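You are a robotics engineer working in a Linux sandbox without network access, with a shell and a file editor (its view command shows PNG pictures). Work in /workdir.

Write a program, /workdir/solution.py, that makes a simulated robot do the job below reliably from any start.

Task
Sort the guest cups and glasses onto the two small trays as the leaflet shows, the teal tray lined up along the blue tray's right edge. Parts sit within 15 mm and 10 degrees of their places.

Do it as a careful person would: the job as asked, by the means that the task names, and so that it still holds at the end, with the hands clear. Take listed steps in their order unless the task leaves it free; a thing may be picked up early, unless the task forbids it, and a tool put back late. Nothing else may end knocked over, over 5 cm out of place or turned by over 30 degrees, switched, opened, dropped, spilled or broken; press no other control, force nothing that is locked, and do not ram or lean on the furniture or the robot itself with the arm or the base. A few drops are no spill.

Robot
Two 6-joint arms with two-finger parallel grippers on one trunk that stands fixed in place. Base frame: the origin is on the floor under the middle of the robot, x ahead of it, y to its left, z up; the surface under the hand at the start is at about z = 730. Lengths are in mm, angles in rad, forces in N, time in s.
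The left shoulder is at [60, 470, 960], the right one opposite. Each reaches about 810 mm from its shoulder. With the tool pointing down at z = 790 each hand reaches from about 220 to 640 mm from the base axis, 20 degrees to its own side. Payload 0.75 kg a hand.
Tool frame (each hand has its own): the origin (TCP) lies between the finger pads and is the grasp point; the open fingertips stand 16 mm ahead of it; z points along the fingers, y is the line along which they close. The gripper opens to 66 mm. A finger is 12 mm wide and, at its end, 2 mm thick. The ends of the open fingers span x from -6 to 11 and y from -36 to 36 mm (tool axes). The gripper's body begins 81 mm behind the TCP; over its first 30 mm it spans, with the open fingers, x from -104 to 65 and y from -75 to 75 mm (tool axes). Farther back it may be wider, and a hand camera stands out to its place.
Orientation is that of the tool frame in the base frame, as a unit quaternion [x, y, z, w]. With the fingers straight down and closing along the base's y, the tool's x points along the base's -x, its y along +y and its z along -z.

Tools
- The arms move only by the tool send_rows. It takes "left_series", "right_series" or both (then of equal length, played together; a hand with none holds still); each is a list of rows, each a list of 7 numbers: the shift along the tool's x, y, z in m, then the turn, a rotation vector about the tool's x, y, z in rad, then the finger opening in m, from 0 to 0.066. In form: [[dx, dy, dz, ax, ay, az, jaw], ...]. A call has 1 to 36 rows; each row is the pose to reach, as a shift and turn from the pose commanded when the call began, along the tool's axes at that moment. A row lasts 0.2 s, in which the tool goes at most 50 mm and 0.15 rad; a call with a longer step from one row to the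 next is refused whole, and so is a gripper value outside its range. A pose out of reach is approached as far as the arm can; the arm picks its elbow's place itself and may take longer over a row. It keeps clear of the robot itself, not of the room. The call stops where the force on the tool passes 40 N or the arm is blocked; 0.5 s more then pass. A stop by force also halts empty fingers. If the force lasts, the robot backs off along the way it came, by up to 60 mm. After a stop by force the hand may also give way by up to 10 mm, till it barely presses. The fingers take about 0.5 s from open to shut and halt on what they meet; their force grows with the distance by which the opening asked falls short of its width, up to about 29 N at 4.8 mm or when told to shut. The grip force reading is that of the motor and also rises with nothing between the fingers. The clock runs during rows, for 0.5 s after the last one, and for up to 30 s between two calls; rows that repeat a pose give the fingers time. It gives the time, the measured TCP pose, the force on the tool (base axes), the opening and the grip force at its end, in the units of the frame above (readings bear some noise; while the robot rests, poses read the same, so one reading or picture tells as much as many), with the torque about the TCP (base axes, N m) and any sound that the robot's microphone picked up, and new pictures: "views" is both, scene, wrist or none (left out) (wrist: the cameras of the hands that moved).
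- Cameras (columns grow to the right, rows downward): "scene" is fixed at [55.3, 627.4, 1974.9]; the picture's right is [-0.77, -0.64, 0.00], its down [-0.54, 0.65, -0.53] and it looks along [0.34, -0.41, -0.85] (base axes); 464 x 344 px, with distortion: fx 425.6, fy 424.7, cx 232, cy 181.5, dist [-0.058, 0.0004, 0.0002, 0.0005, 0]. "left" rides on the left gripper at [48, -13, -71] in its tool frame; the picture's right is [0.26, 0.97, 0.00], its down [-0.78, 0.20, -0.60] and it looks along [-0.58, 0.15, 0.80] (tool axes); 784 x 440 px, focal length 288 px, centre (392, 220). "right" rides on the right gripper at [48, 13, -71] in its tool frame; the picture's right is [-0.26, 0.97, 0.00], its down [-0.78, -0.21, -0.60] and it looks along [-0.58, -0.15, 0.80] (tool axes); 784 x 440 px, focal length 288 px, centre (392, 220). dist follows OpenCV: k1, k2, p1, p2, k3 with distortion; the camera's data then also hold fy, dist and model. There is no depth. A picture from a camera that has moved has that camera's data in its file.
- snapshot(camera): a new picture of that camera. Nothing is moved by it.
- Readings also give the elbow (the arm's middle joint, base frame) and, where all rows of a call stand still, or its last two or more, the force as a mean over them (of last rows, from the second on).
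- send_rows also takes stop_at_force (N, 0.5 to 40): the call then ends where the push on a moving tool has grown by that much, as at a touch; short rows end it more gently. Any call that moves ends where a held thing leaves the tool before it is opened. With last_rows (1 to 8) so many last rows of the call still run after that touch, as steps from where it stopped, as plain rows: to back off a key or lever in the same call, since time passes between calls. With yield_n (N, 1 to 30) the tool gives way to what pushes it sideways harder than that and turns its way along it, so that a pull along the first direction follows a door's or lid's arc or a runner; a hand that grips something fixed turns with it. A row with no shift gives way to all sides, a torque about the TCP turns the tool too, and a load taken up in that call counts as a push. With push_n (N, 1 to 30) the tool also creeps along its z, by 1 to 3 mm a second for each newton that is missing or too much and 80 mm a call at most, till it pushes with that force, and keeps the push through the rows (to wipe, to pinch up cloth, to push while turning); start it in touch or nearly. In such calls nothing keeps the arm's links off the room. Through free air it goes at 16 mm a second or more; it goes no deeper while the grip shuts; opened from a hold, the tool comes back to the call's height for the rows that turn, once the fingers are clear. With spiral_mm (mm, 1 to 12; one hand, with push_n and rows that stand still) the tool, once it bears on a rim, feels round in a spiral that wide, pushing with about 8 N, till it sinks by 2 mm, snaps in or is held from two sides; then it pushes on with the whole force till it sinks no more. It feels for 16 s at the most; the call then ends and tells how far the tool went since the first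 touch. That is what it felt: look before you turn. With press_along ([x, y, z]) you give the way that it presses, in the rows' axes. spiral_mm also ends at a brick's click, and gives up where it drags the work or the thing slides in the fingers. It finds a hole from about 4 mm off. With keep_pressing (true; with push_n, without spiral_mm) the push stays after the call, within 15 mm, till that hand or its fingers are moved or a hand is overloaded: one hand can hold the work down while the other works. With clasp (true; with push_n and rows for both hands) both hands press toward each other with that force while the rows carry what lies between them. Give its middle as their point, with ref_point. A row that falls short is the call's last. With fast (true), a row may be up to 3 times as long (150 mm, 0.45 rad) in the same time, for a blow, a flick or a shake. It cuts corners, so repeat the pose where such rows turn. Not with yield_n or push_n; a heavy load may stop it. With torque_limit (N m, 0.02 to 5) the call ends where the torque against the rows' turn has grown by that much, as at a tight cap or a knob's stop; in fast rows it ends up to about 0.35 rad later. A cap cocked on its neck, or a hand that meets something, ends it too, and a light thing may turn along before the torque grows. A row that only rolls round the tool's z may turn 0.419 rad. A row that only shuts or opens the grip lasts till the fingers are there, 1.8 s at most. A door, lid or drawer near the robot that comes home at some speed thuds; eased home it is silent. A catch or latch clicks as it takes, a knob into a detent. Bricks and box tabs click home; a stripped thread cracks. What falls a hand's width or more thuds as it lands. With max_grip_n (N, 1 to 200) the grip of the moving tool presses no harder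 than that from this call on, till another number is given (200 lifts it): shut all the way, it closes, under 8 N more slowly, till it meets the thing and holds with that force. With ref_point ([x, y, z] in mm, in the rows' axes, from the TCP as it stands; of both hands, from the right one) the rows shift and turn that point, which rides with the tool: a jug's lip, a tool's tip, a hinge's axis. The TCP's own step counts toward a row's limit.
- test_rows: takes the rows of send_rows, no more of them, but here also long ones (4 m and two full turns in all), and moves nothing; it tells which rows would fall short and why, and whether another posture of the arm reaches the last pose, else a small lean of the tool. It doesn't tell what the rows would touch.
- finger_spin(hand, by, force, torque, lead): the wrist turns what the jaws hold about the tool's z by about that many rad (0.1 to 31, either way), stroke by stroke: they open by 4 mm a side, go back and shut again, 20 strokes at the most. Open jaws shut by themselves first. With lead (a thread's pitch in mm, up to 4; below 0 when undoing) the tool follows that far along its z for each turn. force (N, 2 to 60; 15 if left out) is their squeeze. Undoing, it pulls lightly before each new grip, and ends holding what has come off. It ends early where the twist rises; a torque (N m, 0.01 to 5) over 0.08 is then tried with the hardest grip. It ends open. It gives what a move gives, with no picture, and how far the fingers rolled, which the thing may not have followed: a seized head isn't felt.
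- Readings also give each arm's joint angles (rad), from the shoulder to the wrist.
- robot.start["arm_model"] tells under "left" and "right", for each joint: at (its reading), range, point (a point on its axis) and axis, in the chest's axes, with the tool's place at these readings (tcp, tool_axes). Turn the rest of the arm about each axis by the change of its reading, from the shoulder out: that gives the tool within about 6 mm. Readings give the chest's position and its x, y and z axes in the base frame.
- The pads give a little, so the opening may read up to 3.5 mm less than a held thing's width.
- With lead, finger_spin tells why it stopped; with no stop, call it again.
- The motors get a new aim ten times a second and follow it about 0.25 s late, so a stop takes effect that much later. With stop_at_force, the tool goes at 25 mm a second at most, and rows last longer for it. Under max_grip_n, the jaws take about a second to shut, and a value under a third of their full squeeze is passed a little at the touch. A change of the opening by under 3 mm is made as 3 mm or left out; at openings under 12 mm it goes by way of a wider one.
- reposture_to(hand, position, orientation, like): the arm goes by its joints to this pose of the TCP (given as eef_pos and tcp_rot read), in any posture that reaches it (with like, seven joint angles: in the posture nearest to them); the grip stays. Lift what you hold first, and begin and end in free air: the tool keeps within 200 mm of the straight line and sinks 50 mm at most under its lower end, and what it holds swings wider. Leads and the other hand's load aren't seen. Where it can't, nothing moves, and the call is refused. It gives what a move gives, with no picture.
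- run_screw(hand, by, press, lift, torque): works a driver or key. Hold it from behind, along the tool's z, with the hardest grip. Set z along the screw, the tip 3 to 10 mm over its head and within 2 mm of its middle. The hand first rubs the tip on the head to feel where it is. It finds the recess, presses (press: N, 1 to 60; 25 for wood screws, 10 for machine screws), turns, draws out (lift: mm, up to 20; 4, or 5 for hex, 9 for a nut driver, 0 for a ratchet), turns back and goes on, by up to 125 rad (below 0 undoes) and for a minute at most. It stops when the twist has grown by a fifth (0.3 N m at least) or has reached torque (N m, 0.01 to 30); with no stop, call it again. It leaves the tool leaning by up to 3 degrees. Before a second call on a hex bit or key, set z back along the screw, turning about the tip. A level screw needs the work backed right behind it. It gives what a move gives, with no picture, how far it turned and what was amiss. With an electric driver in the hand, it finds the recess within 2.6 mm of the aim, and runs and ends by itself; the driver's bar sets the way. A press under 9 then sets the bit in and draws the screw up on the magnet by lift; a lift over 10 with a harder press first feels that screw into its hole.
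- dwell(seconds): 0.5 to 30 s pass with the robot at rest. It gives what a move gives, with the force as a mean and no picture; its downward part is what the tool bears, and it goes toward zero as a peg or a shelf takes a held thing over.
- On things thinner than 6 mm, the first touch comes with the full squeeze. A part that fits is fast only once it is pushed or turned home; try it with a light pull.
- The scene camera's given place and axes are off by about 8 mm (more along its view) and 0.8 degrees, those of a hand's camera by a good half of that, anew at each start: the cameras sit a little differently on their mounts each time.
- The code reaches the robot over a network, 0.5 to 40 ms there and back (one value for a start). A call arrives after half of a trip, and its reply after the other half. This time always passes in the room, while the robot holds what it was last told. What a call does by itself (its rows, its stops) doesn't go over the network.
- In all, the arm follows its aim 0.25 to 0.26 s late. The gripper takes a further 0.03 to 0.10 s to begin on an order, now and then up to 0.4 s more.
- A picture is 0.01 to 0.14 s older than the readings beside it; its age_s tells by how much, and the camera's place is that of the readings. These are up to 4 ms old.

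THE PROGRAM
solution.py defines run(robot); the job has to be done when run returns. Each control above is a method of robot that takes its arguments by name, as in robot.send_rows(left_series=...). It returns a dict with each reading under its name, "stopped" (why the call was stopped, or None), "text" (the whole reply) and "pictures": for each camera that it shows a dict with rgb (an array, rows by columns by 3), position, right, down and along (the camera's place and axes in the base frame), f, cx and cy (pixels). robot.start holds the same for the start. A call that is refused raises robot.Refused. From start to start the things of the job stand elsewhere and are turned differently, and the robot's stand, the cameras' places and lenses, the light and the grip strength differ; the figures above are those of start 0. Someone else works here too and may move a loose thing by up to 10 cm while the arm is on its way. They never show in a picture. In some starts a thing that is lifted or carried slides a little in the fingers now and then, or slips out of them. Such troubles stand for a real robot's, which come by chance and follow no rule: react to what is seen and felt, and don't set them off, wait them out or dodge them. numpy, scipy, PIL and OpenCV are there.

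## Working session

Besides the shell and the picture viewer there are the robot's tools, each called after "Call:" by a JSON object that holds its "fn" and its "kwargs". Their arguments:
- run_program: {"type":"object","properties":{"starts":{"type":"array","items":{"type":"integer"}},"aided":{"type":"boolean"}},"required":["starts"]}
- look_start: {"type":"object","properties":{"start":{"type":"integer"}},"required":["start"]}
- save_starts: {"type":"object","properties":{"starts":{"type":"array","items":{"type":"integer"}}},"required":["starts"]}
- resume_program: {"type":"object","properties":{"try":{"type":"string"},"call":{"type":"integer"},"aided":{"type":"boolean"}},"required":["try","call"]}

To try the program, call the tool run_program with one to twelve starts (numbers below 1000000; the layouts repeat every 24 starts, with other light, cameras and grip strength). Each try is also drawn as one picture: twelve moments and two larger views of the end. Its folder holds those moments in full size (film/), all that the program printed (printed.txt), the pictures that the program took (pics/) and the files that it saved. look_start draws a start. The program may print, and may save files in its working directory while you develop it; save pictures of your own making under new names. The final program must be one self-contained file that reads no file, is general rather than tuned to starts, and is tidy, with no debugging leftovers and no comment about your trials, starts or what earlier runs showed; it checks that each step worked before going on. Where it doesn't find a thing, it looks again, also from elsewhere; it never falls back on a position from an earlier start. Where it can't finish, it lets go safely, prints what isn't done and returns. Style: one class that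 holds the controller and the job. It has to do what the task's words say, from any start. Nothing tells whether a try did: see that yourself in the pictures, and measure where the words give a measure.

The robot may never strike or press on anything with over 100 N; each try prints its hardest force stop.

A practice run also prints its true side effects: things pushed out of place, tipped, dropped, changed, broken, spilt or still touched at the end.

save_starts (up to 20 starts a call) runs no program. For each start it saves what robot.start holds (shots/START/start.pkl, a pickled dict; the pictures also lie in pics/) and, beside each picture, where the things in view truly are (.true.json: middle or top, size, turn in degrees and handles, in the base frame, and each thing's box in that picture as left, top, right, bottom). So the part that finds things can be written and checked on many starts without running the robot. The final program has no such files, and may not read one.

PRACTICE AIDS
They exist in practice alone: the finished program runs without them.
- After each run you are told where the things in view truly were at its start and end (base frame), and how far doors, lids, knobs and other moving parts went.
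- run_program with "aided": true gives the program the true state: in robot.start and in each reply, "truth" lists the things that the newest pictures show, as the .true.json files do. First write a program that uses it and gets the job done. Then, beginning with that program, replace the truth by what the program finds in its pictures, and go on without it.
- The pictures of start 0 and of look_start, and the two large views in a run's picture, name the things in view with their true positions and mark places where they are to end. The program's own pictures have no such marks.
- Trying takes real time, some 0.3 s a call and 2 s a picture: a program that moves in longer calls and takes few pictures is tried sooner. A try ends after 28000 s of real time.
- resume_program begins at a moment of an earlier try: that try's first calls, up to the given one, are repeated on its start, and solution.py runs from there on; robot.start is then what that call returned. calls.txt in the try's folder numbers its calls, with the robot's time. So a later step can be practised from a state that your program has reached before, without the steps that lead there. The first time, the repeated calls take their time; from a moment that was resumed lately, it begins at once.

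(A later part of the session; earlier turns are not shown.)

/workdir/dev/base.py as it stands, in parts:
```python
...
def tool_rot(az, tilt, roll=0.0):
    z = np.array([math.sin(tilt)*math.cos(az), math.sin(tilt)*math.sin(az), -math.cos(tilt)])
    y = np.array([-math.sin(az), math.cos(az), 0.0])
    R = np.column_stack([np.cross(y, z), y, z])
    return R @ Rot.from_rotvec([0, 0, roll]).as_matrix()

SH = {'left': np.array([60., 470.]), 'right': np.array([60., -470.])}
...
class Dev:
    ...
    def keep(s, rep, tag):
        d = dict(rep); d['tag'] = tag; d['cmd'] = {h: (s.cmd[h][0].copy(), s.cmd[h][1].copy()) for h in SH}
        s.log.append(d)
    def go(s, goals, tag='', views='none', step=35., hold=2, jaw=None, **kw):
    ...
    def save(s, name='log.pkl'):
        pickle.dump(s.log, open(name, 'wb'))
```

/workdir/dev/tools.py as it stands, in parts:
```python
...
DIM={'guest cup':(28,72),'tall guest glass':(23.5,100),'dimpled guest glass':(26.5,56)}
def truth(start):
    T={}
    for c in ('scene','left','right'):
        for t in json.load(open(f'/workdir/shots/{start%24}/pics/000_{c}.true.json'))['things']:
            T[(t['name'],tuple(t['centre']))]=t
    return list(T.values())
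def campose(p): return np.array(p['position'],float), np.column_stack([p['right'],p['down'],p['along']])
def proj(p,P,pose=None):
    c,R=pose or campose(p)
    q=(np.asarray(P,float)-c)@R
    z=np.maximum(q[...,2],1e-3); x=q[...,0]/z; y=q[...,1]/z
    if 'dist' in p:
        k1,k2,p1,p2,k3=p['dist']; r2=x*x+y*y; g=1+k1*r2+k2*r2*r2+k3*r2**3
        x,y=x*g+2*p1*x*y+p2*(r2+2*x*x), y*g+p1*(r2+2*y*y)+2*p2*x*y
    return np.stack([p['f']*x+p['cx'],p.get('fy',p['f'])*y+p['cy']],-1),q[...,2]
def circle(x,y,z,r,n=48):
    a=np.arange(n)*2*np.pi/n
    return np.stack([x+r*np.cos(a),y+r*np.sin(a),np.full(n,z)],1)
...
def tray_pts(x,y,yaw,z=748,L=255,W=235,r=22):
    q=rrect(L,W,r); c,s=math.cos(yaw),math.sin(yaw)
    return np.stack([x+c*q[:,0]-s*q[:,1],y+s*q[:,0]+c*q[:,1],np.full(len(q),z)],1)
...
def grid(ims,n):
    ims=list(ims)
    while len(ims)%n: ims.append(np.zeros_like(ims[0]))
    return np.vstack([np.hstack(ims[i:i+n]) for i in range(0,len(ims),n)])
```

View /workdir/v/a.png

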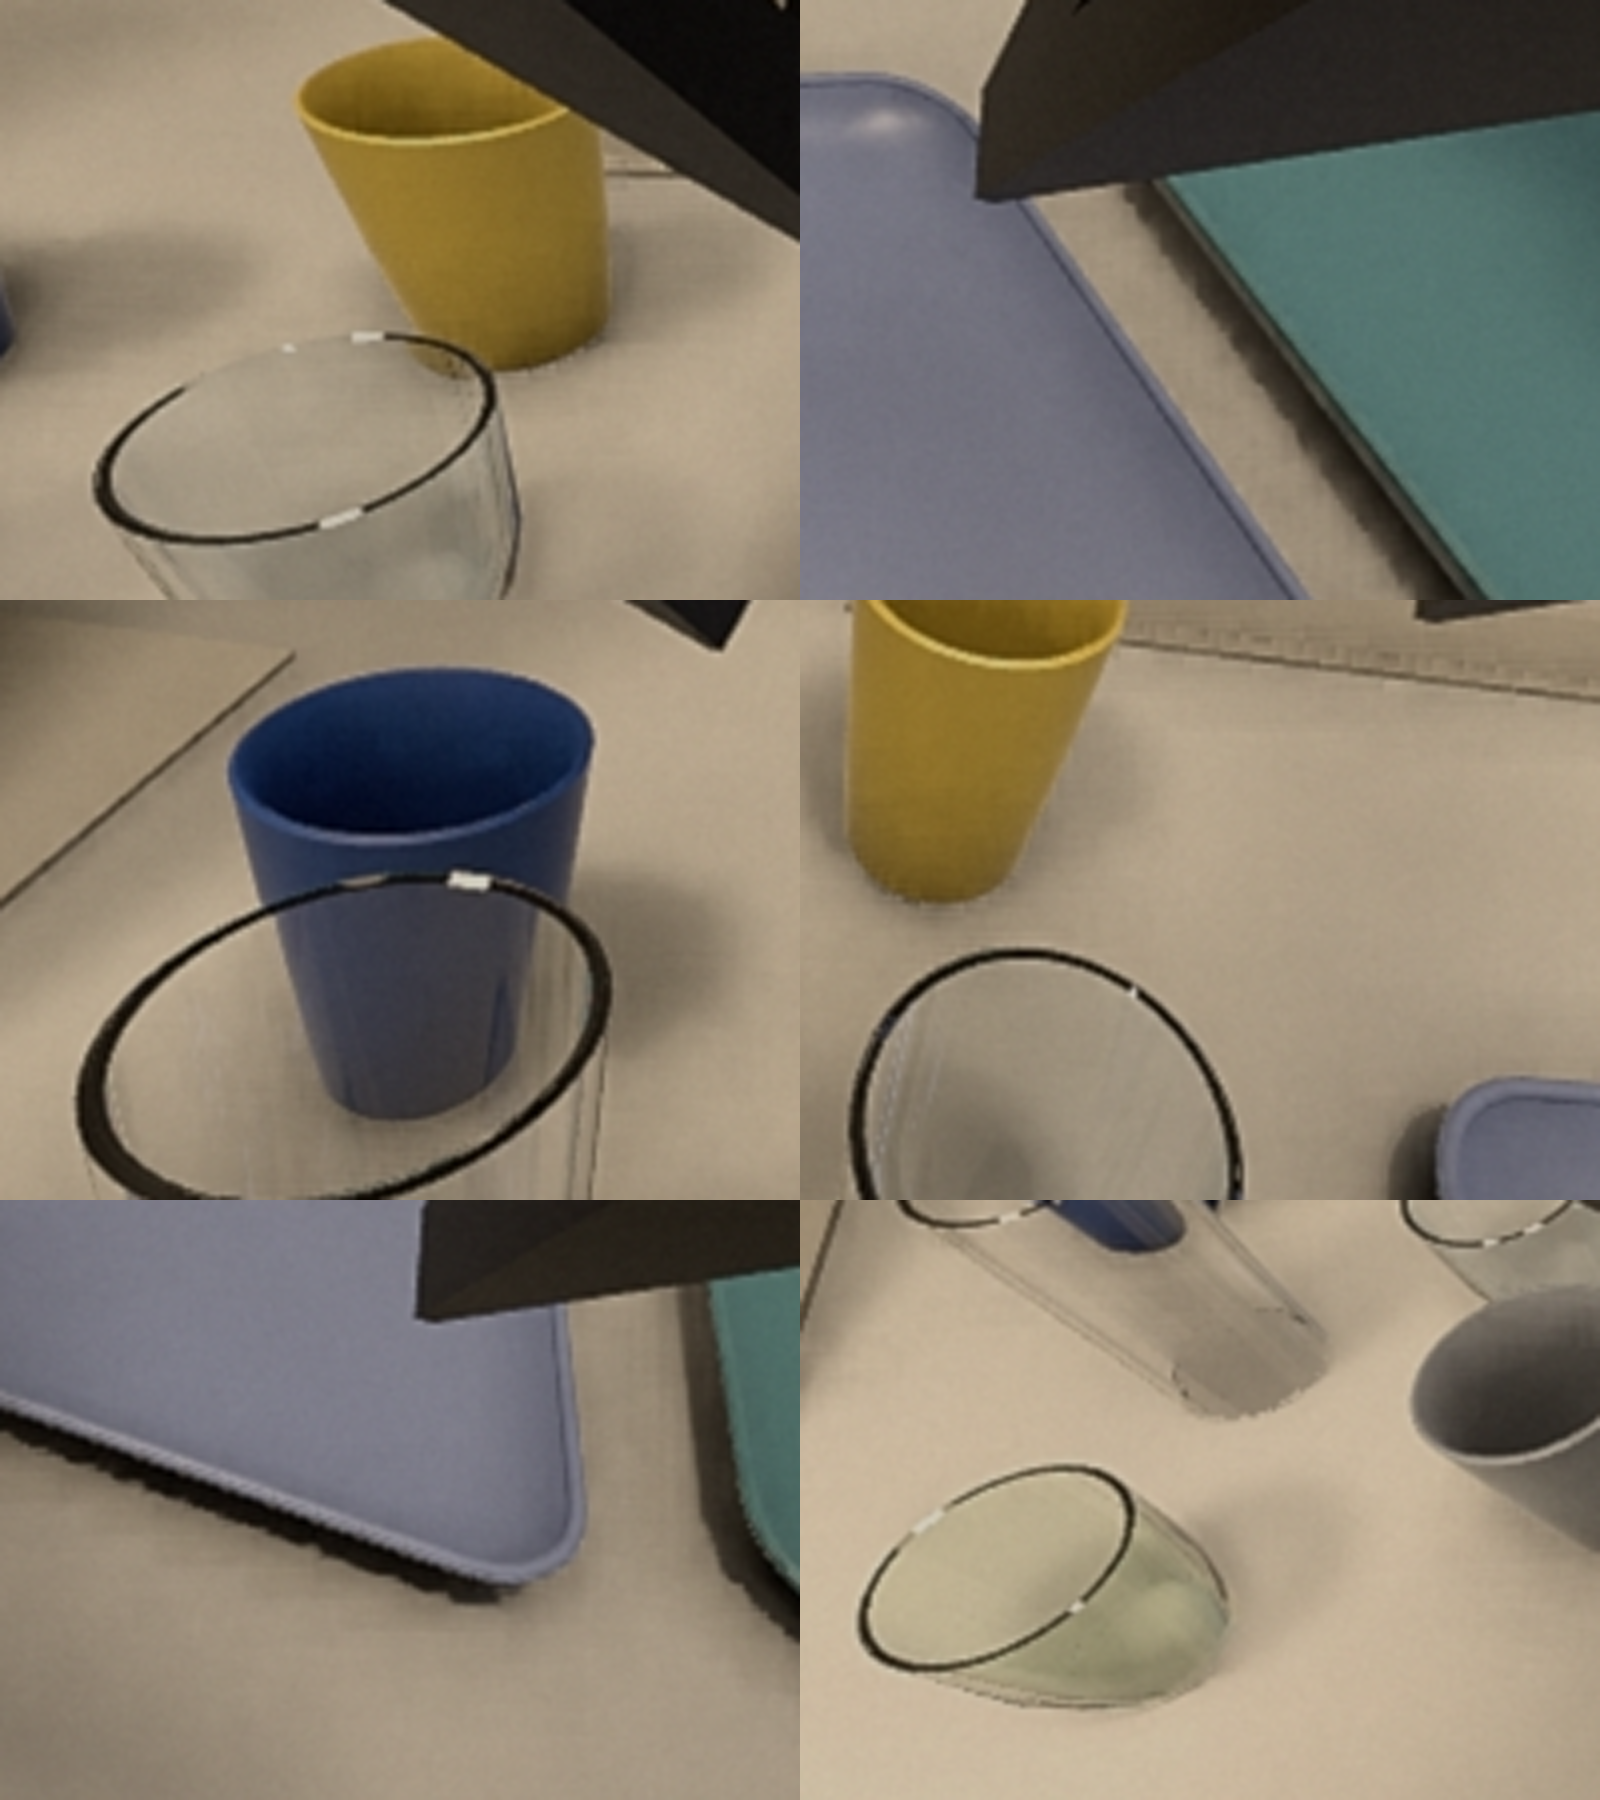

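```bash
cd /workdir; python3 -c "
import sys; sys.path.insert(0,'dev')
from tools import *
ims=[]
for h in ('left','right'):
    acc=np.zeros((440,784))
    for i in range(24):
        s=pickle.load(open(f'shots/{i}/start.pkl','rb'))
        g=s['pictures'][h]['rgb'].max(2).astype(float)
        acc+=g<0.42*np.percentile(g,85)
    ims.append((acc/24*255).astype(np.uint8))
cv2.imwrite('v/a.png',np.hstack(ims))
# tray / table colours
for i in range(0,24,2):
    s=pickle.load(open(f'shots/{i}/start.pkl','rb')); T=truth(i)
    out=[]
    for c in ('scene','left','right'):
        p=s['pictures'][c]; im=p['rgb'].astype(float)
        def med(P):
            uv,_=proj(p,P); uv=uv.round().astype(int); ok=(uv>=0).all(1)&(uv[:,0]<im.shape[1])&(uv[:,1]<im.shape[0]); v=im[uv[ok,1],uv[ok,0]]; v=v[v.max(1)>85]
            return np.median(v,0) if len(v) else np.ones(3)
        g=np.mgrid[-70:71:10,-70:71:10].reshape(2,-1).T
        tb=med(np.c_[g*[.3,2]+[330,0],np.full(len(g),730)])
        o=[tb.astype(int).tolist()]
        for t in [t for t in T if 'tray' in t['name']]:
            m=med(np.c_[g+t['centre'][:2],np.full(len(g),733)]); l=np.log(m/tb); o.append(np.round([l[0]-l[1],l[2]-l[1],l[1]],2).tolist())
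        out.append(o)
    print(i,*out)
"
```

```text
0 [[220, 206, 187], [-0.08, 0.24, -0.27], [-0.43, 0.11, -0.61]] [[177, 162, 141], [-0.08, 0.23, -0.31], [-0.42, 0.09, -0.52]] [[226, 234, 216], [-0.04, 0.23, -0.37], [-0.35, 0.09, -0.63]]
2 [[124, 115, 115], [-0.06, 0.17, 0.17], [-0.38, 0.01, -0.16]] [[216, 198, 180], [-0.09, 0.25, -0.38], [-0.43, 0.13, -0.74]] [[252, 214, 186], [-0.09, 0.25, -0.4], [-0.4, 0.1, -0.62]]
4 [[199, 176, 162], [-0.08, 0.23, -0.32], [-0.44, 0.15, -0.62]] [[1, 1, 1], [0.02, 0.11, 4.85], [-0.31, -0.01, 4.77]] [[205, 184, 169], [-0.09, 0.23, -0.29], [-0.41, 0.1, -0.56]]
6 [[187, 174, 155], [-0.1, 0.25, -0.29], [-0.39, 0.09, -0.47]] [[224, 205, 183], [-0.08, 0.24, -0.33], [-0.4, 0.11, -0.58]] [[231, 209, 187], [-0.09, 0.24, -0.34], [-0.43, 0.08, -0.6]]
8 [[237, 230, 216], [-0.08, 0.23, -0.27], [-0.41, 0.08, -0.47]] [[1, 1, 1], [0.0, 0.14, 5.16], [-0.35, -0.02, 4.91]] [[255, 254, 227], [0.02, 0.23, -0.38], [-0.27, 0.05, -0.51]]
10 [[225, 205, 182], [-0.09, 0.23, -0.4], [-0.37, 0.08, -0.49]] [[1, 1, 1], [0.03, 0.1, 5.04], [-0.26, -0.01, 4.99]] [[255, 254, 229], [-0.02, 0.22, -0.35], [-0.32, 0.08, -0.57]]
12 [[205, 183, 168], [-0.08, 0.24, -0.29], [-0.4, 0.08, -0.38]] [[1, 1, 1], [0.02, 0.12, 5.15], [-0.29, -0.03, 4.95]] [[246, 240, 221], [-0.03, 0.22, -0.39], [-0.34, 0.06, -0.48]]
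14 [[172, 156, 138], [-0.1, 0.25, -0.32], [-0.43, 0.16, -0.61]] [[208, 194, 173], [-0.08, 0.24, -0.4], [-0.43, 0.15, -0.68]] [[224, 206, 175], [-0.08, 0.23, -0.37], [-0.44, 0.1, -0.68]]
16 [[191, 176, 157], [-0.08, 0.24, -0.24], [-0.34, 0.06, -0.36]] [[211, 188, 162], [-0.09, 0.24, -0.29], [-0.43, 0.1, -0.42]] [[200, 180, 160], [-0.09, 0.24, -0.2], [-0.42, 0.08, -0.36]]
18 [[188, 170, 155], [-0.08, 0.25, -0.34], [-0.35, 0.08, -0.42]] [[1, 1, 1], [0.02, 0.17, 4.93], [-0.32, 0.02, 4.79]] [[226, 201, 174], [-0.09, 0.22, -0.37], [-0.42, 0.08, -0.44]]
20 [[175, 160, 147], [-0.09, 0.24, -0.27], [-0.39, 0.1, -0.59]] [[186, 169, 155], [-0.08, 0.24, -0.33], [-0.42, 0.09, -0.59]] [[85, 118, 122], [0.34, 0.15, 0.14], [0.04, 0.0, -0.03]]
22 [[185, 167, 145], [-0.08, 0.24, -0.22], [-0.33, 0.07, -0.36]] [[220, 224, 209], [-0.09, 0.25, -0.27], [-0.43, 0.09, -0.48]] [[207, 192, 173], [-0.1, 0.24, -0.23], [-0.41, 0.09, -0.48]]
```

View /workdir/v/a.png

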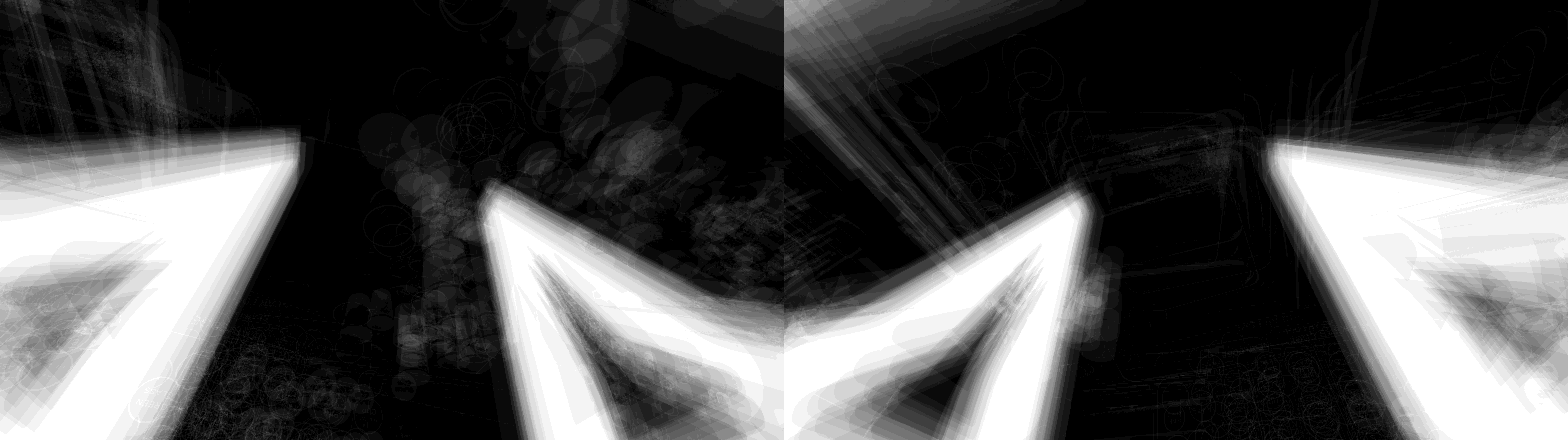

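```bash
cd /workdir; cat > dev/fit0.py <<'EOF'
import sys; sys.path.insert(0,'/workdir/dev')
from tools import *
from scipy.optimize import least_squares
from scipy.ndimage import map_coordinates
def prep(p):
    im=p['rgb'].astype(np.float32)
    sm=cv2.GaussianBlur(im,(0,0),1.0)
    l=np.log(sm+4); a=l[...,0]-l[...,1]; b=l[...,2]-l[...,1]
    g=sm[...,1]; sel=(g>np.percentile(g,55))&(sm.max(2)<250)&(b<0.02)&(a>-0.1)&(a<0.3)&(b>-0.35)
    a0,b0,g0=np.median(a[sel]),np.median(b[sel]),np.median(l[...,1][sel])
    F=np.stack([a-a0,b-b0,l[...,1]-g0],-1)
    dark=((sm.max(2)<0.45*np.exp(g0))&(np.hypot(F[...,0],F[...,1])<0.3))|(sm.max(2)<0.25*np.exp(g0))
    dark=cv2.morphologyEx(dark.astype(np.uint8),cv2.MORPH_OPEN,np.ones((9,9),np.uint8))
    n,lab,st,_=cv2.connectedComponentsWithStats(dark)
    fing=np.isin(lab,[k for k in range(1,n) if st[k,4]>15000])
    return im,F,cv2.dilate(fing.astype(np.uint8),np.ones((9,9),np.uint8))>0
def pose_of(p,x):
    c,R=campose(p); return c+x[:3], Rot.from_rotvec(x[3:6]).as_matrix()@R
def sdf(q,L=255,W=235,r=22):
    d=np.abs(q)-[L/2-r,W/2-r]
    return np.hypot(*np.maximum(d,0).T)+np.minimum(d.max(1),0)-r
def back(p,pose,uv,z):
    c,R=pose; d=np.c_[(uv[:,0]-p['cx'])/p['f'],(uv[:,1]-p['cy'])/p['f'],np.ones(len(uv))]@R.T
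    t=(z-c[2])/np.minimum(d[:,2],-0.02); return c+d*t[:,None],t
def coarse(p,T,F,fing,x0):
    trays=[t for t in T if 'tray' in t['name']]; trays.sort(key=lambda t:-t['centre'][1])
    ms=[(F[...,1]>0.13)&(F[...,1]<0.4)&(F[...,0]>-0.2)&(F[...,0]<0.06)&(F[...,2]>-0.9),(F[...,0]<-0.22)&(F[...,1]<0.25)&(F[...,1]>-0.05)&(F[...,2]>-1.2)]
    pts=[]
    for m,t in zip(ms,trays):
        m=cv2.morphologyEx((m&~fing).astype(np.uint8),cv2.MORPH_OPEN,np.ones((3,3),np.uint8))
        cs,_=cv2.findContours(m,cv2.RETR_EXTERNAL,cv2.CHAIN_APPROX_NONE)
        fb=cv2.dilate(fing.astype(np.uint8),np.ones((7,7),np.uint8))>0; fb[:3]=fb[-3:]=True; fb[:,:3]=fb[:,-3:]=True
        for c in cs:
            if cv2.contourArea(c)<600: continue
            uv=c[::4,0]; P,_=back(p,pose_of(p,x0),uv.astype(float),748)
            if np.linalg.norm(np.median(P[:,:2],0)-t['centre'][:2])>190: continue
            uv=uv[~fb[uv[:,1],uv[:,0]]]
            if len(uv): pts.append((uv.astype(float),t))
    def res(x):
        out=[(x[:3]-x0[:3])/4,(x[3:]-x0[3:])/0.03]
        for uv,t in pts:
            P,d=back(p,pose_of(p,x),uv,747); a=math.radians(t['yaw']+90); q=(P[:,:2]-t['centre'][:2])@np.array([[math.cos(a),-math.sin(a)],[math.sin(a),math.cos(a)]])
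            out.append(sdf(q)/d*p['f']/2)
        return np.concatenate(out)
    x=x0
    for s in (8,2,1): x=least_squares(res,x,loss='cauchy',f_scale=s,x_scale=[1,1,1,.003,.003,.003]).x
    return x
def samp(im,uv):
    return cv2.remap(im,uv[...,0].astype(np.float32),uv[...,1].astype(np.float32),cv2.INTER_CUBIC,borderMode=cv2.BORDER_REPLICATE)
def model(t,c):
    x,y,z=t['centre']
    if 'tray' in t['name']:
        P=tray_pts(x,y,math.radians(t['yaw']+90),747); return P,np.roll(P,-1,0)-np.roll(P,1,0),'step'
    r,h=DIM[t['name']]
    if 'glass' in t['name']:
        P=circle(x,y,z+h/2,r-1,40); return P,np.roll(P,-1,0)-np.roll(P,1,0),'ridge'
    P=circle(x,y,z+h/2-.5,r,48); D=np.roll(P,-1,0)-np.roll(P,1,0)
    n=(P-[x,y,z+h/2]); n/=np.linalg.norm(n,axis=1,keepdims=True); n[:,2]=-0.1
    k=((c-P)*n).sum(1)<0
    return P[k],D[k],'step'
def measure(p,im,fing,pose,P,D,kind,K):
    uv,z=proj(p,P,pose); u2,_=proj(p,P+D*.01,pose); t=u2-uv; t/=np.linalg.norm(t,axis=1,keepdims=True)+1e-9; n=np.c_[t[:,1],-t[:,0]]
    H,W=fing.shape
    ok=(z>30)&(uv[:,0]>4)&(uv[:,0]<W-5)&(uv[:,1]>4)&(uv[:,1]<H-5)
    ok[ok]=~fing[uv[ok,1].astype(int),uv[ok,0].astype(int)]
    if ok.sum()<3: return None
    P,uv,n,t=P[ok],uv[ok],n[ok],t[ok]
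    s=np.arange(-K-4,K+4.01,.5)
    pr=sum(samp(im,uv[:,None]+n[:,None]*s[None,:,None]+k*t[:,None]) for k in (-1,0,1))/3
    from scipy.ndimage import gaussian_filter1d as gf
    if kind=='ridge': r=gf(np.log(pr.mean(2)+20),2.5,axis=1,order=2)*6.25*3
    else:
        l=np.log(pr+20); d=gf(l,2,axis=1,order=1)*5; r=np.sqrt(.15*d[...,1]**2+4*(d[...,0]-d[...,1])**2+4*(d[...,2]-d[...,1])**2)
    r=r[:,8:-8]; s=s[8:-8]
    j=np.argmax(r*(1-.4*(s/K)**2),1); j=np.clip(j,1,len(s)-2); i=np.arange(len(j))
    a,b,c=r[i,j-1],r[i,j],r[i,j+1]; off=s[j]+.25*(a-c)/np.minimum(a-2*b+c,-1e-6)
    good=(b>0.12)&(b>=a)&(b>=c)
    return P[good],(uv+n*off[:,None])[good],n[good]
def refine(p,T,im,fing,x,Ks=(14,10,6,4,3,3)):
    x0=x.copy()
    for K in Ks:
        M=[]
        for k,t in enumerate(T):
            m=measure(p,im,fing,pose_of(p,x),*model(t,pose_of(p,x)[0]),K)
            if m is not None: M.append(m+(np.full(len(m[0]),k),))
        P,U,N,I=[np.concatenate(a) for a in zip(*M)]
        f=lambda x:np.r_[((proj(p,P,pose_of(p,x))[0]-U)*N).sum(1),(x[:3]-x0[:3])/15,(x[3:]-x0[3:])/.1]
        o=least_squares(f,x,loss='cauchy',f_scale=K/4,x_scale=[1,1,1,.003,.003,.003]); x=o.x
    r=o.fun[:-6]
    return x,(P,U,N,I),np.median(abs(r)),(abs(r)<1).sum(),len(r)
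if __name__=='__main__':
    run,st=sys.argv[1],int(sys.argv[2])
    L=pickle.load(open(f'runs/{run}/log.pkl','rb')); T=truth(st); out={}
    for h in ('left','right'):
        for i,e in enumerate(L):
            if h not in e.get('pictures',{}): continue
            p=e['pictures'][h]; im,F,fing=prep(p)
            x=coarse(p,T,F,fing,np.zeros(6)); x,M,med,ni,n=refine(p,T,im,fing,x)
            out[h,i]=(x,M,med,ni,n)
            R=campose(p)[1]; Rt=Rot.from_quat(e[h+'_tcp_rot']).as_matrix()
            dt=x[:3]+np.cross(x[3:],np.array(e[h+'_eef_pos'])-p['position'])
            print(h,i,'dcam',x[:3].round(1),'dtcp',dt.round(1),'rot(tool)',np.degrees(Rt.T@x[3:]).round(2),'med %.2f %d/%d'%(med,ni,n),np.round(e[h+'_joint angles'],2)[[0,1,3,4,5,6]])
    pickle.dump(out,open(f'runs/{run}/fit.pkl','wb'))
EOF
time python3 dev/fit0.py 004_start0 0
```

```text
left 0 dcam [-6.1 -4.2  2.9] dtcp [-7.7 -6.6  1.3] rot(tool) [ 4.77  0.62 -3.93] med 0.25 185/202 [0.71 0.15 1.64 0.   1.38 0.7 ]
left 1 dcam [-8.5 -3.7  0.9] dtcp [-7.8 -6.2  2.2] rot(tool) [ 3.82 -2.64 -4.04] med 0.24 229/245 [ 0.78  0.1   1.66 -0.    1.4   0.  ]
left 2 dcam [-7.1 -3.9  0.1] dtcp [-5.7 -5.5  1.5] rot(tool) [ 3.58 -2.59 -4.6 ] med 0.27 168/197 [ 0.67  0.31  1.58  0.    1.25 -0.  ]
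left 3 dcam [-4.  -4.7  1.1] dtcp [-3.9 -5.7  1.1] rot(tool) [ 4.13 -1.08 -4.83] med 0.17 121/126 [0.52 0.39 1.57 0.   1.19 0.34]
left 4 dcam [-4.1 -2.6  1.4] dtcp [-1.7 -0.5  3.7] rot(tool) [ 1.92 -2.65 -6.31] med 0.25 113/124 [0.52 0.23 1.88 0.   0.7  0.01]
left 5 dcam [-4.9 -3.   1.5] dtcp [-2.3 -1.4  3.9] rot(tool) [ 2.06 -2.71 -6.17] med 0.28 98/108 [0.6  0.39 1.62 0.   0.79 0.  ]
left 6 dcam [-3.5 -2.4  3.1] dtcp [-0.7  0.9  5.6] rot(tool) [ 1.25 -2.62 -6.73] med 0.21 120/130 [ 0.6   0.47  1.54  0.    0.62 -0.  ]
left 7 dcam [-2.6 -1.2  4.7] dtcp [0.5 3.8 7.2] rot(tool) [ 0.24 -2.52 -7.02] med 0.22 89/114 [ 0.59  0.52  1.52  0.01  0.41 -0.01]
left 8 dcam [-4.7 -2.5  1.4] dtcp [-2.2 -1.   3.8] rot(tool) [ 2.08 -2.76 -6.12] med 0.29 86/97 [ 0.6   0.41  1.6  -0.    0.79 -0.  ]
left 9 dcam [-7.4 -2.2 -0.9] dtcp [-4.2 -4.2  1.8] rot(tool) [ 2.48 -3.89 -4.61] med 0.20 151/174 [ 0.47  0.14  1.78  0.01  1.23 -0.34]
left 10 dcam [-4.8 -3.6  1.9] dtcp [-2.2 -1.9  4.2] rot(tool) [ 2.04 -2.63 -6.26] med 0.28 95/102 [ 0.6   0.39  1.62  0.    0.79 -0.  ]
left 11 dcam [-6.5 -1.6 -1.1] dtcp [-2.2 -2.8  2. ] rot(tool) [ 1.68 -4.15 -4.73] med 0.17 158/170 [ 0.24  0.11  1.82  0.01  1.22 -0.52]
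left 12 dcam [-3.3  0.4 -0.9] dtcp [1.  3.4 3.4] rot(tool) [ 0.36 -3.95 -6.04] med 0.31 183/199 [ 0.14  0.19  1.83  0.2   0.8  -0.53]
left 13 dcam [-1.8  0.3  1. ] dtcp [1.4 5.4 4.7] rot(tool) [-0.22 -3.3  -6.53] med 0.22 108/120 [ 0.2   0.4   1.66  0.21  0.59 -0.36]
left 14 dcam [-0.   0.6  2.4] dtcp [1.2 6.9 5.2] rot(tool) [-0.3  -2.58 -6.91] med 0.17 55/56 [ 0.22  0.51  1.55  0.03  0.4  -0.03]
left 15 dcam [-3.1  0.4 -0.7] dtcp [1.2 3.4 3.5] rot(tool) [ 0.4  -3.91 -6.04] med 0.24 161/170 [ 0.14  0.22  1.83  0.21  0.8  -0.53]
left 16 dcam [-7.1 -5.   3. ] dtcp [-8.2 -4.7  1.7] rot(tool) [ 3.87  0.08 -5.45] med 0.22 118/128 [ 0.9   0.15  1.78 -0.17  1.    0.66]
left 17 dcam [-7.2 -7.5  1.5] dtcp [-9.9 -5.4 -2.2] rot(tool) [ 2.79  2.13 -6.13] med 0.27 116/129 [ 1.08  0.17  1.93 -0.4   0.87  1.25]
left 18 dcam [-7.8 -3.1  0.5] dtcp [-7.2 -6.   1.8] rot(tool) [ 3.81 -2.56 -3.25] med 0.29 321/343 [0.7  0.2  1.35 0.   1.6  0.  ]
left 19 dcam [-11.   -2.   -2.8] dtcp [-8.9 -5.9 -1.2] rot(tool) [ 3.17 -3.58 -2.59] med 0.09 110/114 [ 0.55  0.05  1.56 -0.02  1.71 -0.16]
left 20 dcam [-3.3 -3.8  3.4] dtcp [-3.9 -5.1  2.9] rot(tool) [ 4.33 -0.57 -4.53] med 0.27 213/219 [ 0.63  0.28  1.4  -0.06  1.3   0.38]
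right 0 dcam [-4.2 -6.4  6.9] dtcp [-7.  -2.4  4.2] rot(tool) [-2.93  2.33 -0.51] med 0.29 173/188 [0.91 0.32 1.17 0.   1.68 0.91]
right 1 dcam [-2.7 -5.   2.9] dtcp [-4.1 -1.7  3.3] rot(tool) [-3.18 -1.25  0.7 ] med 0.42 212/261 [0.79 0.1  1.66 0.   1.39 0.  ]
right 2 dcam [-2.7 -5.5  2.1] dtcp [-3.3 -2.6  2.6] rot(tool) [-2.93 -1.33  1.14] med 0.35 124/132 [ 0.68  0.31  1.6   0.    1.24 -0.  ]
right 3 dcam [-2.8 -7.   2.7] dtcp [-3.6 -3.9  2. ] rot(tool) [-3.39  0.03  1.16] med 0.13 106/108 [0.52 0.39 1.57 0.01 1.19 0.34]
right 4 dcam [-1.4 -7.9  0.6] dtcp [-0.5 -7.6  2. ] rot(tool) [-1.75 -1.53  2.72] med 0.16 75/77 [0.52 0.22 1.89 0.01 0.69 0.  ]
right 5 dcam [-0.4 -7.4  2.1] dtcp [ 0.1 -6.9  3.2] rot(tool) [-1.9  -1.33  2.67] med 0.29 109/120 [ 0.6   0.39  1.63  0.02  0.78 -0.01]
right 6 dcam [ 0.1 -7.8  2.4] dtcp [ 1.  -8.6  3.4] rot(tool) [-1.18 -1.17  3.01] med 0.19 103/110 [ 0.6   0.46  1.55  0.01  0.62 -0.01]
right 7 dcam [ 1.5 -8.6  2.9] dtcp [  2.8 -10.7   3.9] rot(tool) [-0.27 -1.03  3.33] med 0.22 122/138 [ 0.59  0.52  1.52  0.02  0.41 -0.01]
right 8 dcam [-0.8 -7.8  2.1] dtcp [-0.2 -7.1  3.3] rot(tool) [-1.95 -1.42  2.59] med 0.26 97/108 [ 0.6   0.42  1.6   0.01  0.79 -0.01]
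right 9 dcam [-0.3 -6.5  1.5] dtcp [-0.2 -3.2  2.9] rot(tool) [-2.7  -2.23  1.22] med 0.32 145/153 [ 0.47  0.14  1.78  0.01  1.22 -0.35]
right 10 dcam [-0.7 -7.8  2.1] dtcp [-0.2 -7.2  3.2] rot(tool) [-1.96 -1.38  2.61] med 0.33 103/111 [ 0.6   0.39  1.62  0.01  0.79 -0.01]
right 11 dcam [-1.5 -6.4 -1.1] dtcp [-0.  -3.2  1. ] rot(tool) [-1.9  -2.93  1.24] med 0.29 173/186 [ 0.25  0.12  1.82  0.02  1.22 -0.53]
right 12 dcam [-0.2 -8.7  0.3] dtcp [ 1.7 -8.6  2.8] rot(tool) [-0.97 -2.42  2.51] med 0.18 175/186 [ 0.14  0.19  1.84  0.21  0.79 -0.53]
right 13 dcam [ 0.1 -9.4  1.4] dtcp [  1.5 -10.9   3.3] rot(tool) [-0.62 -1.74  3.04] med 0.20 129/139 [ 0.2   0.4   1.66  0.22  0.59 -0.38]
right 14 dcam [ -0.3 -13.3   2.8] dtcp [ -0.1 -14.9   3.3] rot(tool) [-0.74 -0.77  2.97] med 0.12 68/68 [ 0.22  0.51  1.55  0.04  0.39 -0.04]
right 15 dcam [-0.  -8.6  0.3] dtcp [ 1.9 -8.5  2.8] rot(tool) [-0.99 -2.41  2.53] med 0.18 167/176 [ 0.15  0.22  1.83  0.22  0.79 -0.53]
right 16 dcam [-4.4 -6.7  3.4] dtcp [-6.  -5.3  1.7] rot(tool) [-2.75  0.9   1.93] med 0.35 131/142 [ 0.9   0.15  1.78 -0.17  1.    0.66]
right 17 dcam [-4.9 -4.5  3.4] dtcp [-7.4 -5.  -0.1] rot(tool) [-1.36  2.5   2.41] med 0.17 102/119 [ 1.08  0.17  1.93 -0.39  0.87  1.24]
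right 18 dcam [-1.1 -6.1  3.2] dtcp [-2.7 -2.   3.5] rot(tool) [-3.33 -1.11 -0.1 ] med 0.26 228/244 [ 0.7   0.19  1.36  0.01  1.59 -0.  ]
right 19 dcam [ 1.9 -9.5  3.6] dtcp [ 0.2 -3.9  3.9] rot(tool) [-3.87 -1.74 -0.71] med 0.22 125/130 [ 0.55  0.05  1.56 -0.02  1.7  -0.16]
right 20 dcam [-2.3 -6.4  3.4] dtcp [-3.5 -3.6  2.4] rot(tool) [-3.19  0.31  1.07] med 0.33 135/144 [ 0.62  0.28  1.4  -0.06  1.3   0.38]
real	0m5.515s
user	0m5.520s
sys	0m0.204s
```

```bash
cd /workdir; cat > dev/kin0.py <<'EOF'
import sys; sys.path.insert(0,'/workdir/dev')
from tools import *
from fit0 import pose_of
from scipy.optimize import least_squares
J=[0,1,3,4,5,6]
def fk(am,q):
    R=np.eye(3); t=np.zeros(3); pts=[]; axs=[]
    for j,a in zip(J,q):
        ax=np.array(am['axis'][j]); ax=ax/np.linalg.norm(ax); pt=np.array(am['point'][j])+[0,0,960]
        pts.append(R@pt+t); axs.append(R@ax)
        r=Rot.from_rotvec(ax*(a-am['at'][j])).as_matrix()
        t=t+R@(pt-r@pt); R=R@r
    return R@(np.array(am['tcp'])+[0,0,960])+t, R@np.array(am['tool_axes']).T, np.array(pts), np.array(axs)
if __name__=='__main__':
  run=sys.argv[1]
  L=pickle.load(open(f'runs/{run}/log.pkl','rb')); Fi=pickle.load(open(f'runs/{run}/fit.pkl','rb'))
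  np.set_printoptions(suppress=True,linewidth=200)
  for h in ('left','right'):
    am=L[0]['arm_model'][h]; D=[]
    for (hh,i),(x,M,med,ni,n) in Fi.items():
        if hh!=h or ni<60: continue
        e=L[i]; q=np.array(e[h+'_joint angles'])[J]; p,R,pts,axs=fk(am,q)
        Rt=Rot.from_quat(e[h+'_tcp_rot']).as_matrix(); pt=np.array(e[h+'_eef_pos'])
        if i%5==0: print('fk err',(p-pt).round(1),np.degrees(Rot.from_matrix(R@Rt.T).as_rotvec()).round(2), (Rt.T@(e['pictures'][h]['position']-pt)).round(1),(Rt.T@e['pictures'][h]['along']).round(3))
        D.append((e['pictures'][h],M,q,pts,axs,pt,Rt,p,R,x))
    def corr(th,d,mode):
        pic,M,q,pts,axs,pt,Rt,p,R,x=d
        dq=th[:6].copy()
        com=p-100*R[:,2]
        lev=np.array([np.cross(com-pts[k],[0,0,-1])@axs[k] for k in range(6)])/500
        if mode>=1: dq+=th[12:18]*lev
        p2,R2,_,_=fk(am,q+dq); dR=R2@R.T; c,Rc=campose(pic)
        c=p2+dR@(c-p)+R2@th[6:9]
        if mode>=2: c=c+th[18:21]
        return c, R2@Rot.from_rotvec(th[9:12]).as_matrix()@R.T@Rc
    for mode in (0,1,2):
        def res(th):
            out=[((proj(d[0],d[1][0],corr(th,d,mode))[0]-d[1][1])*d[1][2]).sum(1) for d in D]
            return np.concatenate(out+[th[:6]/.1,th[6:9]/4,th[9:12]/.01,th[12:18]/.02,th[18:]/3])
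        o=least_squares(res,np.zeros(21),loss='cauchy',f_scale=1.,x_scale=[.01]*6+[1]*3+[.01]*9+[1]*3); th=o.x
        print(h,mode,'med',np.median(abs(o.fun)).round(3),'dq',np.degrees(th[:6]).round(2),'mount',th[6:9].round(1),np.degrees(th[9:12]).round(2),'sag',np.degrees(th[12:18]).round(2),th[18:].round(1))
        E=[]
        for d in D:
            c,R=corr(th,d,mode); c0,R0=pose_of(d[0],d[-1]); E.append(np.r_[c-c0,np.degrees(Rot.from_matrix(R@R0.T).as_rotvec())])
        print('   rms',np.sqrt(np.mean(np.square(E),0)).round(2),'max',np.abs(E).max(0).round(2))
EOF
time python3 dev/kin0.py 004_start0
```

```text
fk err [ 0.3  0.3 -0.3] [ 0.1  -0.   -0.05] [ 49.2 -12.5 -70. ] [-0.577  0.154  0.802]
fk err [0.1 0.1 0.2] [ 0.03  0.01 -0.01] [ 49.2 -13.3 -70.3] [-0.577  0.153  0.803]
fk err [-0.1 -0.3  0.2] [-0.14 -0.07  0.06] [ 49.3 -13.2 -70.2] [-0.578  0.153  0.802]
fk err [-0.4  0.5 -0.1] [-0.01  0.09  0.05] [ 49.2 -13.1 -70.4] [-0.577  0.153  0.802]
fk err [0.1 0.4 0.3] [0.14 0.01 0.02] [ 49.3 -12.7 -70.2] [-0.576  0.154  0.803]
left 0 med 0.631 dq [-1.22 -1.1   1.17  4.29 -2.91  1.79] mount [ 6.7 -0.4  1.2] [-0.35  0.04 -0.08] sag [0. 0. 0. 0. 0. 0.] [0. 0. 0.]
   rms [1.41 2.01 1.36 0.17 0.17 0.17] max [3.6  3.21 2.59 0.4  0.46 0.35]
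left 1 med 0.572 dq [-1.18 -1.91  1.25  4.24 -3.2   1.7 ] mount [ 5.8 -0.9 -0.4] [-0.33  0.06 -0.18] sag [-0.    0.94  0.52  1.3  -4.93 -0.  ] [0. 0. 0.]
   rms [1.24 1.85 1.64 0.17 0.25 0.19] max [3.32 3.58 4.02 0.3  0.53 0.48]
left 2 med 0.381 dq [-1.3  -0.41  0.06  4.13 -2.32  1.7 ] mount [ 3.3 -1.2 -0.9] [-0.41  0.14 -0.26] sag [-0.    0.22 -0.63 -0.29 -1.37 -0.01] [-8.2  2.  -3.2]
   rms [0.93 0.98 1.02 0.12 0.2  0.13] max [2.8  2.42 2.22 0.33 0.51 0.27]
fk err [ 0.   0.4 -0.2] [0.05 0.01 0.02] [ 48.3  12.3 -70.7] [-0.577 -0.152  0.802]
fk err [ 0.3 -0.3 -0.2] [-0.05 -0.01 -0.01] [ 48.8  12.4 -70.8] [-0.577 -0.154  0.802]
fk err [ 0.6 -0.4  0.2] [ 0.11 -0.09 -0.02] [ 48.5  12.3 -70.8] [-0.579 -0.151  0.801]
fk err [-0.1  0.1  0.2] [ 0.01  0.07 -0.06] [ 48.8  12.5 -70.9] [-0.576 -0.153  0.803]
fk err [-0.  -0.1  0.3] [-0.08  0.02  0.03] [ 48.4  12.5 -70.7] [-0.577 -0.152  0.803]
right 0 med 0.509 dq [-1.16 -0.57  0.47  3.74 -1.07 -1.17] mount [ 5.6 -5.6 -0.6] [ 0.32 -0.04 -0.08] sag [0. 0. 0. 0. 0. 0.] [0. 0. 0.]
   rms [1.21 1.28 1.39 0.13 0.23 0.13] max [3.22 2.24 2.57 0.34 0.58 0.41]
right 1 med 0.482 dq [-1.16 -0.43  0.65  3.75 -1.08 -1.16] mount [ 5.9 -5.4 -1.9] [ 0.32 -0.09 -0.09] sag [ 0.    0.08 -0.45 -0.42 -1.65  0.01] [0. 0. 0.]
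   rms [1.15 1.24 1.38 0.13 0.25 0.13] max [2.87 2.55 2.77 0.39 0.72 0.43]
right 2 med 0.461 dq [-1.12  0.14  0.33  3.7  -0.71 -1.16] mount [ 4.4 -3.9 -2.6] [ 0.37 -0.07 -0.01] sag [-0.   -0.16 -1.28 -0.86  0.05  0.01] [-2.9 -2.8 -2.4]
   rms [1.08 1.11 1.21 0.16 0.26 0.14] max [3.53 3.06 2.53 0.46 0.67 0.42]
real	0m11.655s
user	0m20.899s
sys	0m0.120s
```

```bash
cd /workdir
cat > dev/e2.py <<'EOF'
def run(robot):
    d = Dev(robot)
    r=math.radians
    d.go({'left':(np.array([330,200,950.]),tool_rot(r(-45),0)),'right':(np.array([330,-200,950.]),tool_rot(r(45),0))},'a')
    for j in (66,50,33,16,0):
        d.go({h:d.cmd[h] for h in SH},f'jaw{j}',views='wrist',jaw=j/1000,hold=5)
    d.go({h:d.cmd[h] for h in SH},jaw=0.066)
    pr=np.array([300,-130,960.])
    d.go({'right':(pr,tool_rot(r(62),r(60)))},'b')
    for a in (-120,-75,-30,15,60,105):
        d.go({'left':(np.array([400,90,880.]),tool_rot(r(a),0))},f'az{a}')
        rep=robot.snapshot(camera='right'); d.keep(rep,f's{a}')
    print(rep.keys(), rep['text'])
    d.save()
EOF
cat dev/base.py dev/e2.py > solution.py
```

```text
(no output)
```

Call:
{"fn": "run_program", "kwargs": {"starts": [0]}}

```text
start 0: the program ran to its end; ended at 31 s after 20 calls; force stops 0; side effects: none; picture: runs/005_start0/film.png
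truly, at the start (base frame, mm): small tray middle [502.0, 128.0, 739.0], turned -92.0 degrees; small tray middle [506.0, -150.0, 739.0], turned -95.0 degrees; guest cup middle [505.0, 311.0, 766.0], turned -49.0 degrees; guest cup middle [332.0, 415.0, 766.0], turned 113.0 degrees; guest cup middle [603.0, -342.0, 766.0], turned 49.0 degrees; guest cup middle [686.0, 445.0, 766.0], turned -58.0 degrees; guest cup middle [694.0, 326.0, 766.0], turned 62.0 degrees; guest cup middle [413.0, -364.0, 766.0], turned 118.0 degrees; tall guest glass middle [598.0, 412.0, 780.0], turned 106.0 degrees; tall guest glass middle [508.0, -329.0, 780.0], turned 131.0 degrees; tall guest glass middle [592.0, -452.0, 780.0], turned -156.0 degrees; dimpled guest glass middle [308.0, -363.0, 758.0], turned 157.0 degrees; dimpled guest glass middle [508.0, 433.0, 758.0], turned 5.0 degrees; dimpled guest glass middle [777.0, -332.0, 758.0], turned 86.0 degrees; dimpled guest glass middle [691.0, -318.0, 758.0], turned 168.0 degrees; dimpled guest glass middle [595.0, 320.0, 758.0], turned 50.0 degrees
truly, at the end (base frame, mm): small tray middle [502.0, 128.0, 739.0], turned -92.0 degrees; small tray middle [506.0, -150.0, 739.0], turned -95.0 degrees; guest cup middle [505.0, 311.0, 766.0], turned -49.0 degrees; guest cup middle [332.0, 415.0, 766.0], turned 113.0 degrees; guest cup middle [603.0, -342.0, 766.0], turned 49.0 degrees; guest cup middle [686.0, 445.0, 766.0], turned -58.0 degrees; guest cup middle [694.0, 326.0, 766.0], turned 62.0 degrees; guest cup middle [413.0, -364.0, 766.0], turned 118.0 degrees; tall guest glass middle [598.0, 412.0, 780.0], turned 106.0 degrees; tall guest glass middle [508.0, -329.0, 780.0], turned 131.0 degrees; tall guest glass middle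 [592.0, -452.0, 780.0], turned -156.0 degrees; dimpled guest glass middle [308.0, -363.0, 758.0], turned 157.0 degrees; dimpled guest glass middle [508.0, 433.0, 758.0], turned 5.0 degrees; dimpled guest glass middle [777.0, -332.0, 758.0], turned 86.0 degrees; dimpled guest glass middle [691.0, -318.0, 758.0], turned 168.0 degrees; dimpled guest glass middle [595.0, 320.0, 758.0], turned 50.0 degrees
a left t 2.4 cmd [330. 200. 950.] dp [ 2.9  1.  -0.9] dr [0.3 0.2 0.5] F [4.9, -5.4, 1.3] w 66.0 None
a right t 2.4 cmd [ 330. -200.  950.] dp [-0.1  2.3 -2.6] dr [-0.1  0.2 -0.3] F [6.6, 6.8, 0.0] w 66.0 None
jaw66 left t 4.1 cmd [330. 200. 950.] dp [ 2.6  1.1 -1. ] dr [0.3 0.2 0.5] F [4.8, -5.0, 1.4] w 66.0 None
jaw66 right t 4.1 cmd [ 330. -200.  950.] dp [-0.2  2.1 -2.7] dr [-0.1  0.2 -0.3] F [5.8, 6.8, -0.6] w 66.0 None
jaw50 left t 6.0 cmd [330. 200. 950.] dp [ 2.7  0.8 -1.1] dr [0.3 0.1 0.5] F [4.8, -4.1, 0.9] w 50.0 None
jaw50 right t 6.0 cmd [ 330. -200.  950.] dp [-1.   2.5 -2.7] dr [0.1 0.4 0.3] F [4.8, 6.6, -1.0] w 50.0 None
jaw33 left t 7.9 cmd [330. 200. 950.] dp [ 2.2  1.2 -2.3] dr [0.2 0.2 0.3] F [5.2, -4.3, -0.5] w 33.0 None
jaw33 right t 7.9 cmd [ 330. -200.  950.] dp [-0.8  2.1 -2.6] dr [0.  0.3 0.3] F [2.9, 4.9, -1.2] w 33.0 None
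jaw16 left t 9.9 cmd [330. 200. 950.] dp [ 1.9  1.3 -2.2] dr [0.2 0.3 0.4] F [4.3, -3.7, -1.0] w 15.9 None
jaw16 right t 9.9 cmd [ 330. -200.  950.] dp [-0.5  1.6 -2.8] dr [-0.1  0.2  0. ] F [4.7, 3.5, -0.9] w 15.9 None
jaw0 left t 11.8 cmd [330. 200. 950.] dp [ 1.7  1.3 -2.2] dr [0.2 0.3 0.4] F [4.1, -3.8, -0.3] w 0.0 None
jaw0 right t 11.8 cmd [ 330. -200.  950.] dp [-1.1  1.9 -2.6] dr [0.2 0.4 0.2] F [3.3, 5.0, -0.4] w 0.0 None
 left t 13.3 cmd [330. 200. 950.] dp [ 1.3  1.2 -2.1] dr [0.2 0.3 0.1] F [1.5, -2.6, 0.2] w 66.0 None
 right t 13.3 cmd [ 330. -200.  950.] dp [-1.   1.6 -2.5] dr [-0.   0.4  0.2] F [3.3, 3.8, -2.1] w 66.0 None
b right t 16.6 cmd [ 300. -130.  960.] dp [3.3 0.  6.5] dr [ 0.7 -0.2 -0.6] F [1.0, 0.8, 4.1] w 66.0 None
az-120 left t 19.7 cmd [400.  90. 880.] dp [1.1 4.  0.7] dr [0.3 0.2 0.5] F [-8.6, 9.3, 0.0] w 66.0 None
az-75 left t 22.0 cmd [400.  90. 880.] dp [1.2 2.8 0.5] dr [ 0.3  0.  -0.3] F [-7.0, 8.6, -0.7] w 66.0 None
az-30 left t 24.3 cmd [400.  90. 880.] dp [1.4 2.1 0.5] dr [ 0.2 -0.1 -0.1] F [-2.5, 4.1, -0.2] w 66.0 None
az15 left t 26.6 cmd [400.  90. 880.] dp [0.9 2.6 0.6] dr [ 0.4  0.2 -0.2] F [-6.1, 8.8, 0.0] w 66.0 None
az60 left t 29.0 cmd [400.  90. 880.] dp [1.  2.3 0.7] dr [ 0.5  0.  -0.1] F [-5.9, 7.8, 0.6] w 66.0 None
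az105 left t 31.3 cmd [400.  90. 880.] dp [1.5 1.5 0.6] dr [ 0.3 -0.1 -0.2] F [-1.3, 2.2, -0.1] w 66.0 None
dict_keys(['stopped', 'text', 'taken', 'pictures']) taken
```

```bash
cd /workdir; python3 -c "
import sys; sys.path.insert(0,'dev')
from tools import *
L=pickle.load(open('runs/005_start0/log.pkl','rb'))
ims=[(np.power(e['pictures']['right']['rgb'][::-1,::-1,::-1]/255.,0.6)*255).astype(np.uint8) for e in L if e['tag'][0]=='s' and e['tag']!='start']
cv2.imwrite('v/a.png',grid(ims,2))
"
```

```text
Traceback (most recent call last):
  File "<string>", line 5, in <module>
    ims=[(np.power(e['pictures']['right']['rgb'][::-1,::-1,::-1]/255.,0.6)*255).astype(np.uint8) for e in L if e['tag'][0]=='s' and e['tag']!='start']
                                                                                                               ~~~~~~~~^^^
IndexError: string index out of range
```

View /workdir/v/a.png

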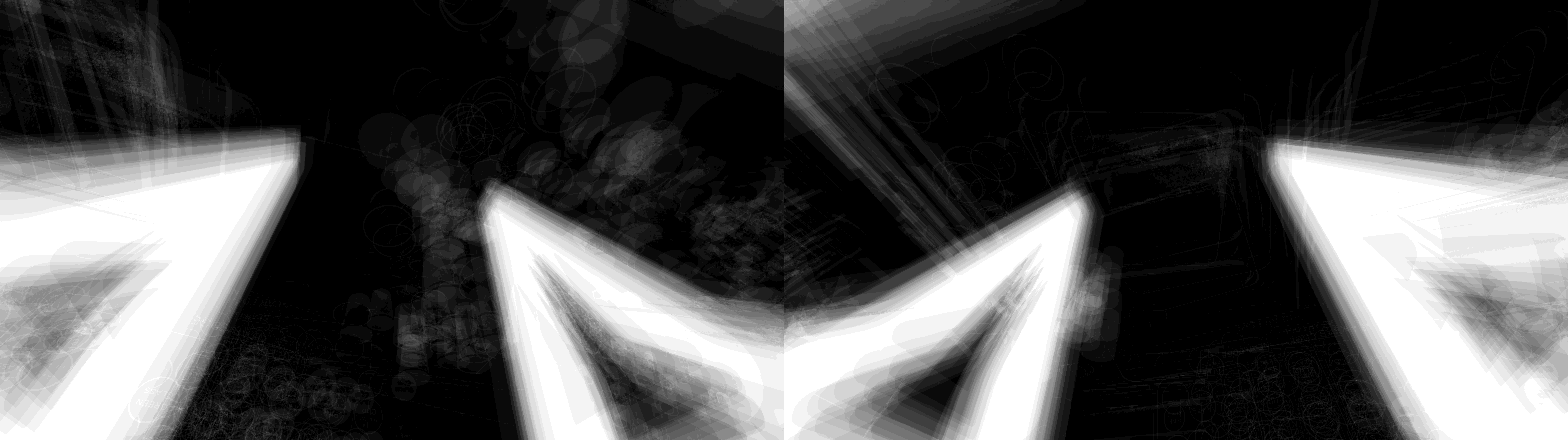

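```bash
cd /workdir; python3 -c "
import sys; sys.path.insert(0,'dev')
from tools import *
L=pickle.load(open('runs/005_start0/log.pkl','rb'))
ims=[(np.power(e['pictures']['right']['rgb'][::-1,::-1,::-1]/255.,0.6)*255).astype(np.uint8) for e in L if e['tag'][:1]=='s' and e['tag']!='start']
cv2.imwrite('v/a.png',grid(ims,2))
"
```

```text
(no output)
```

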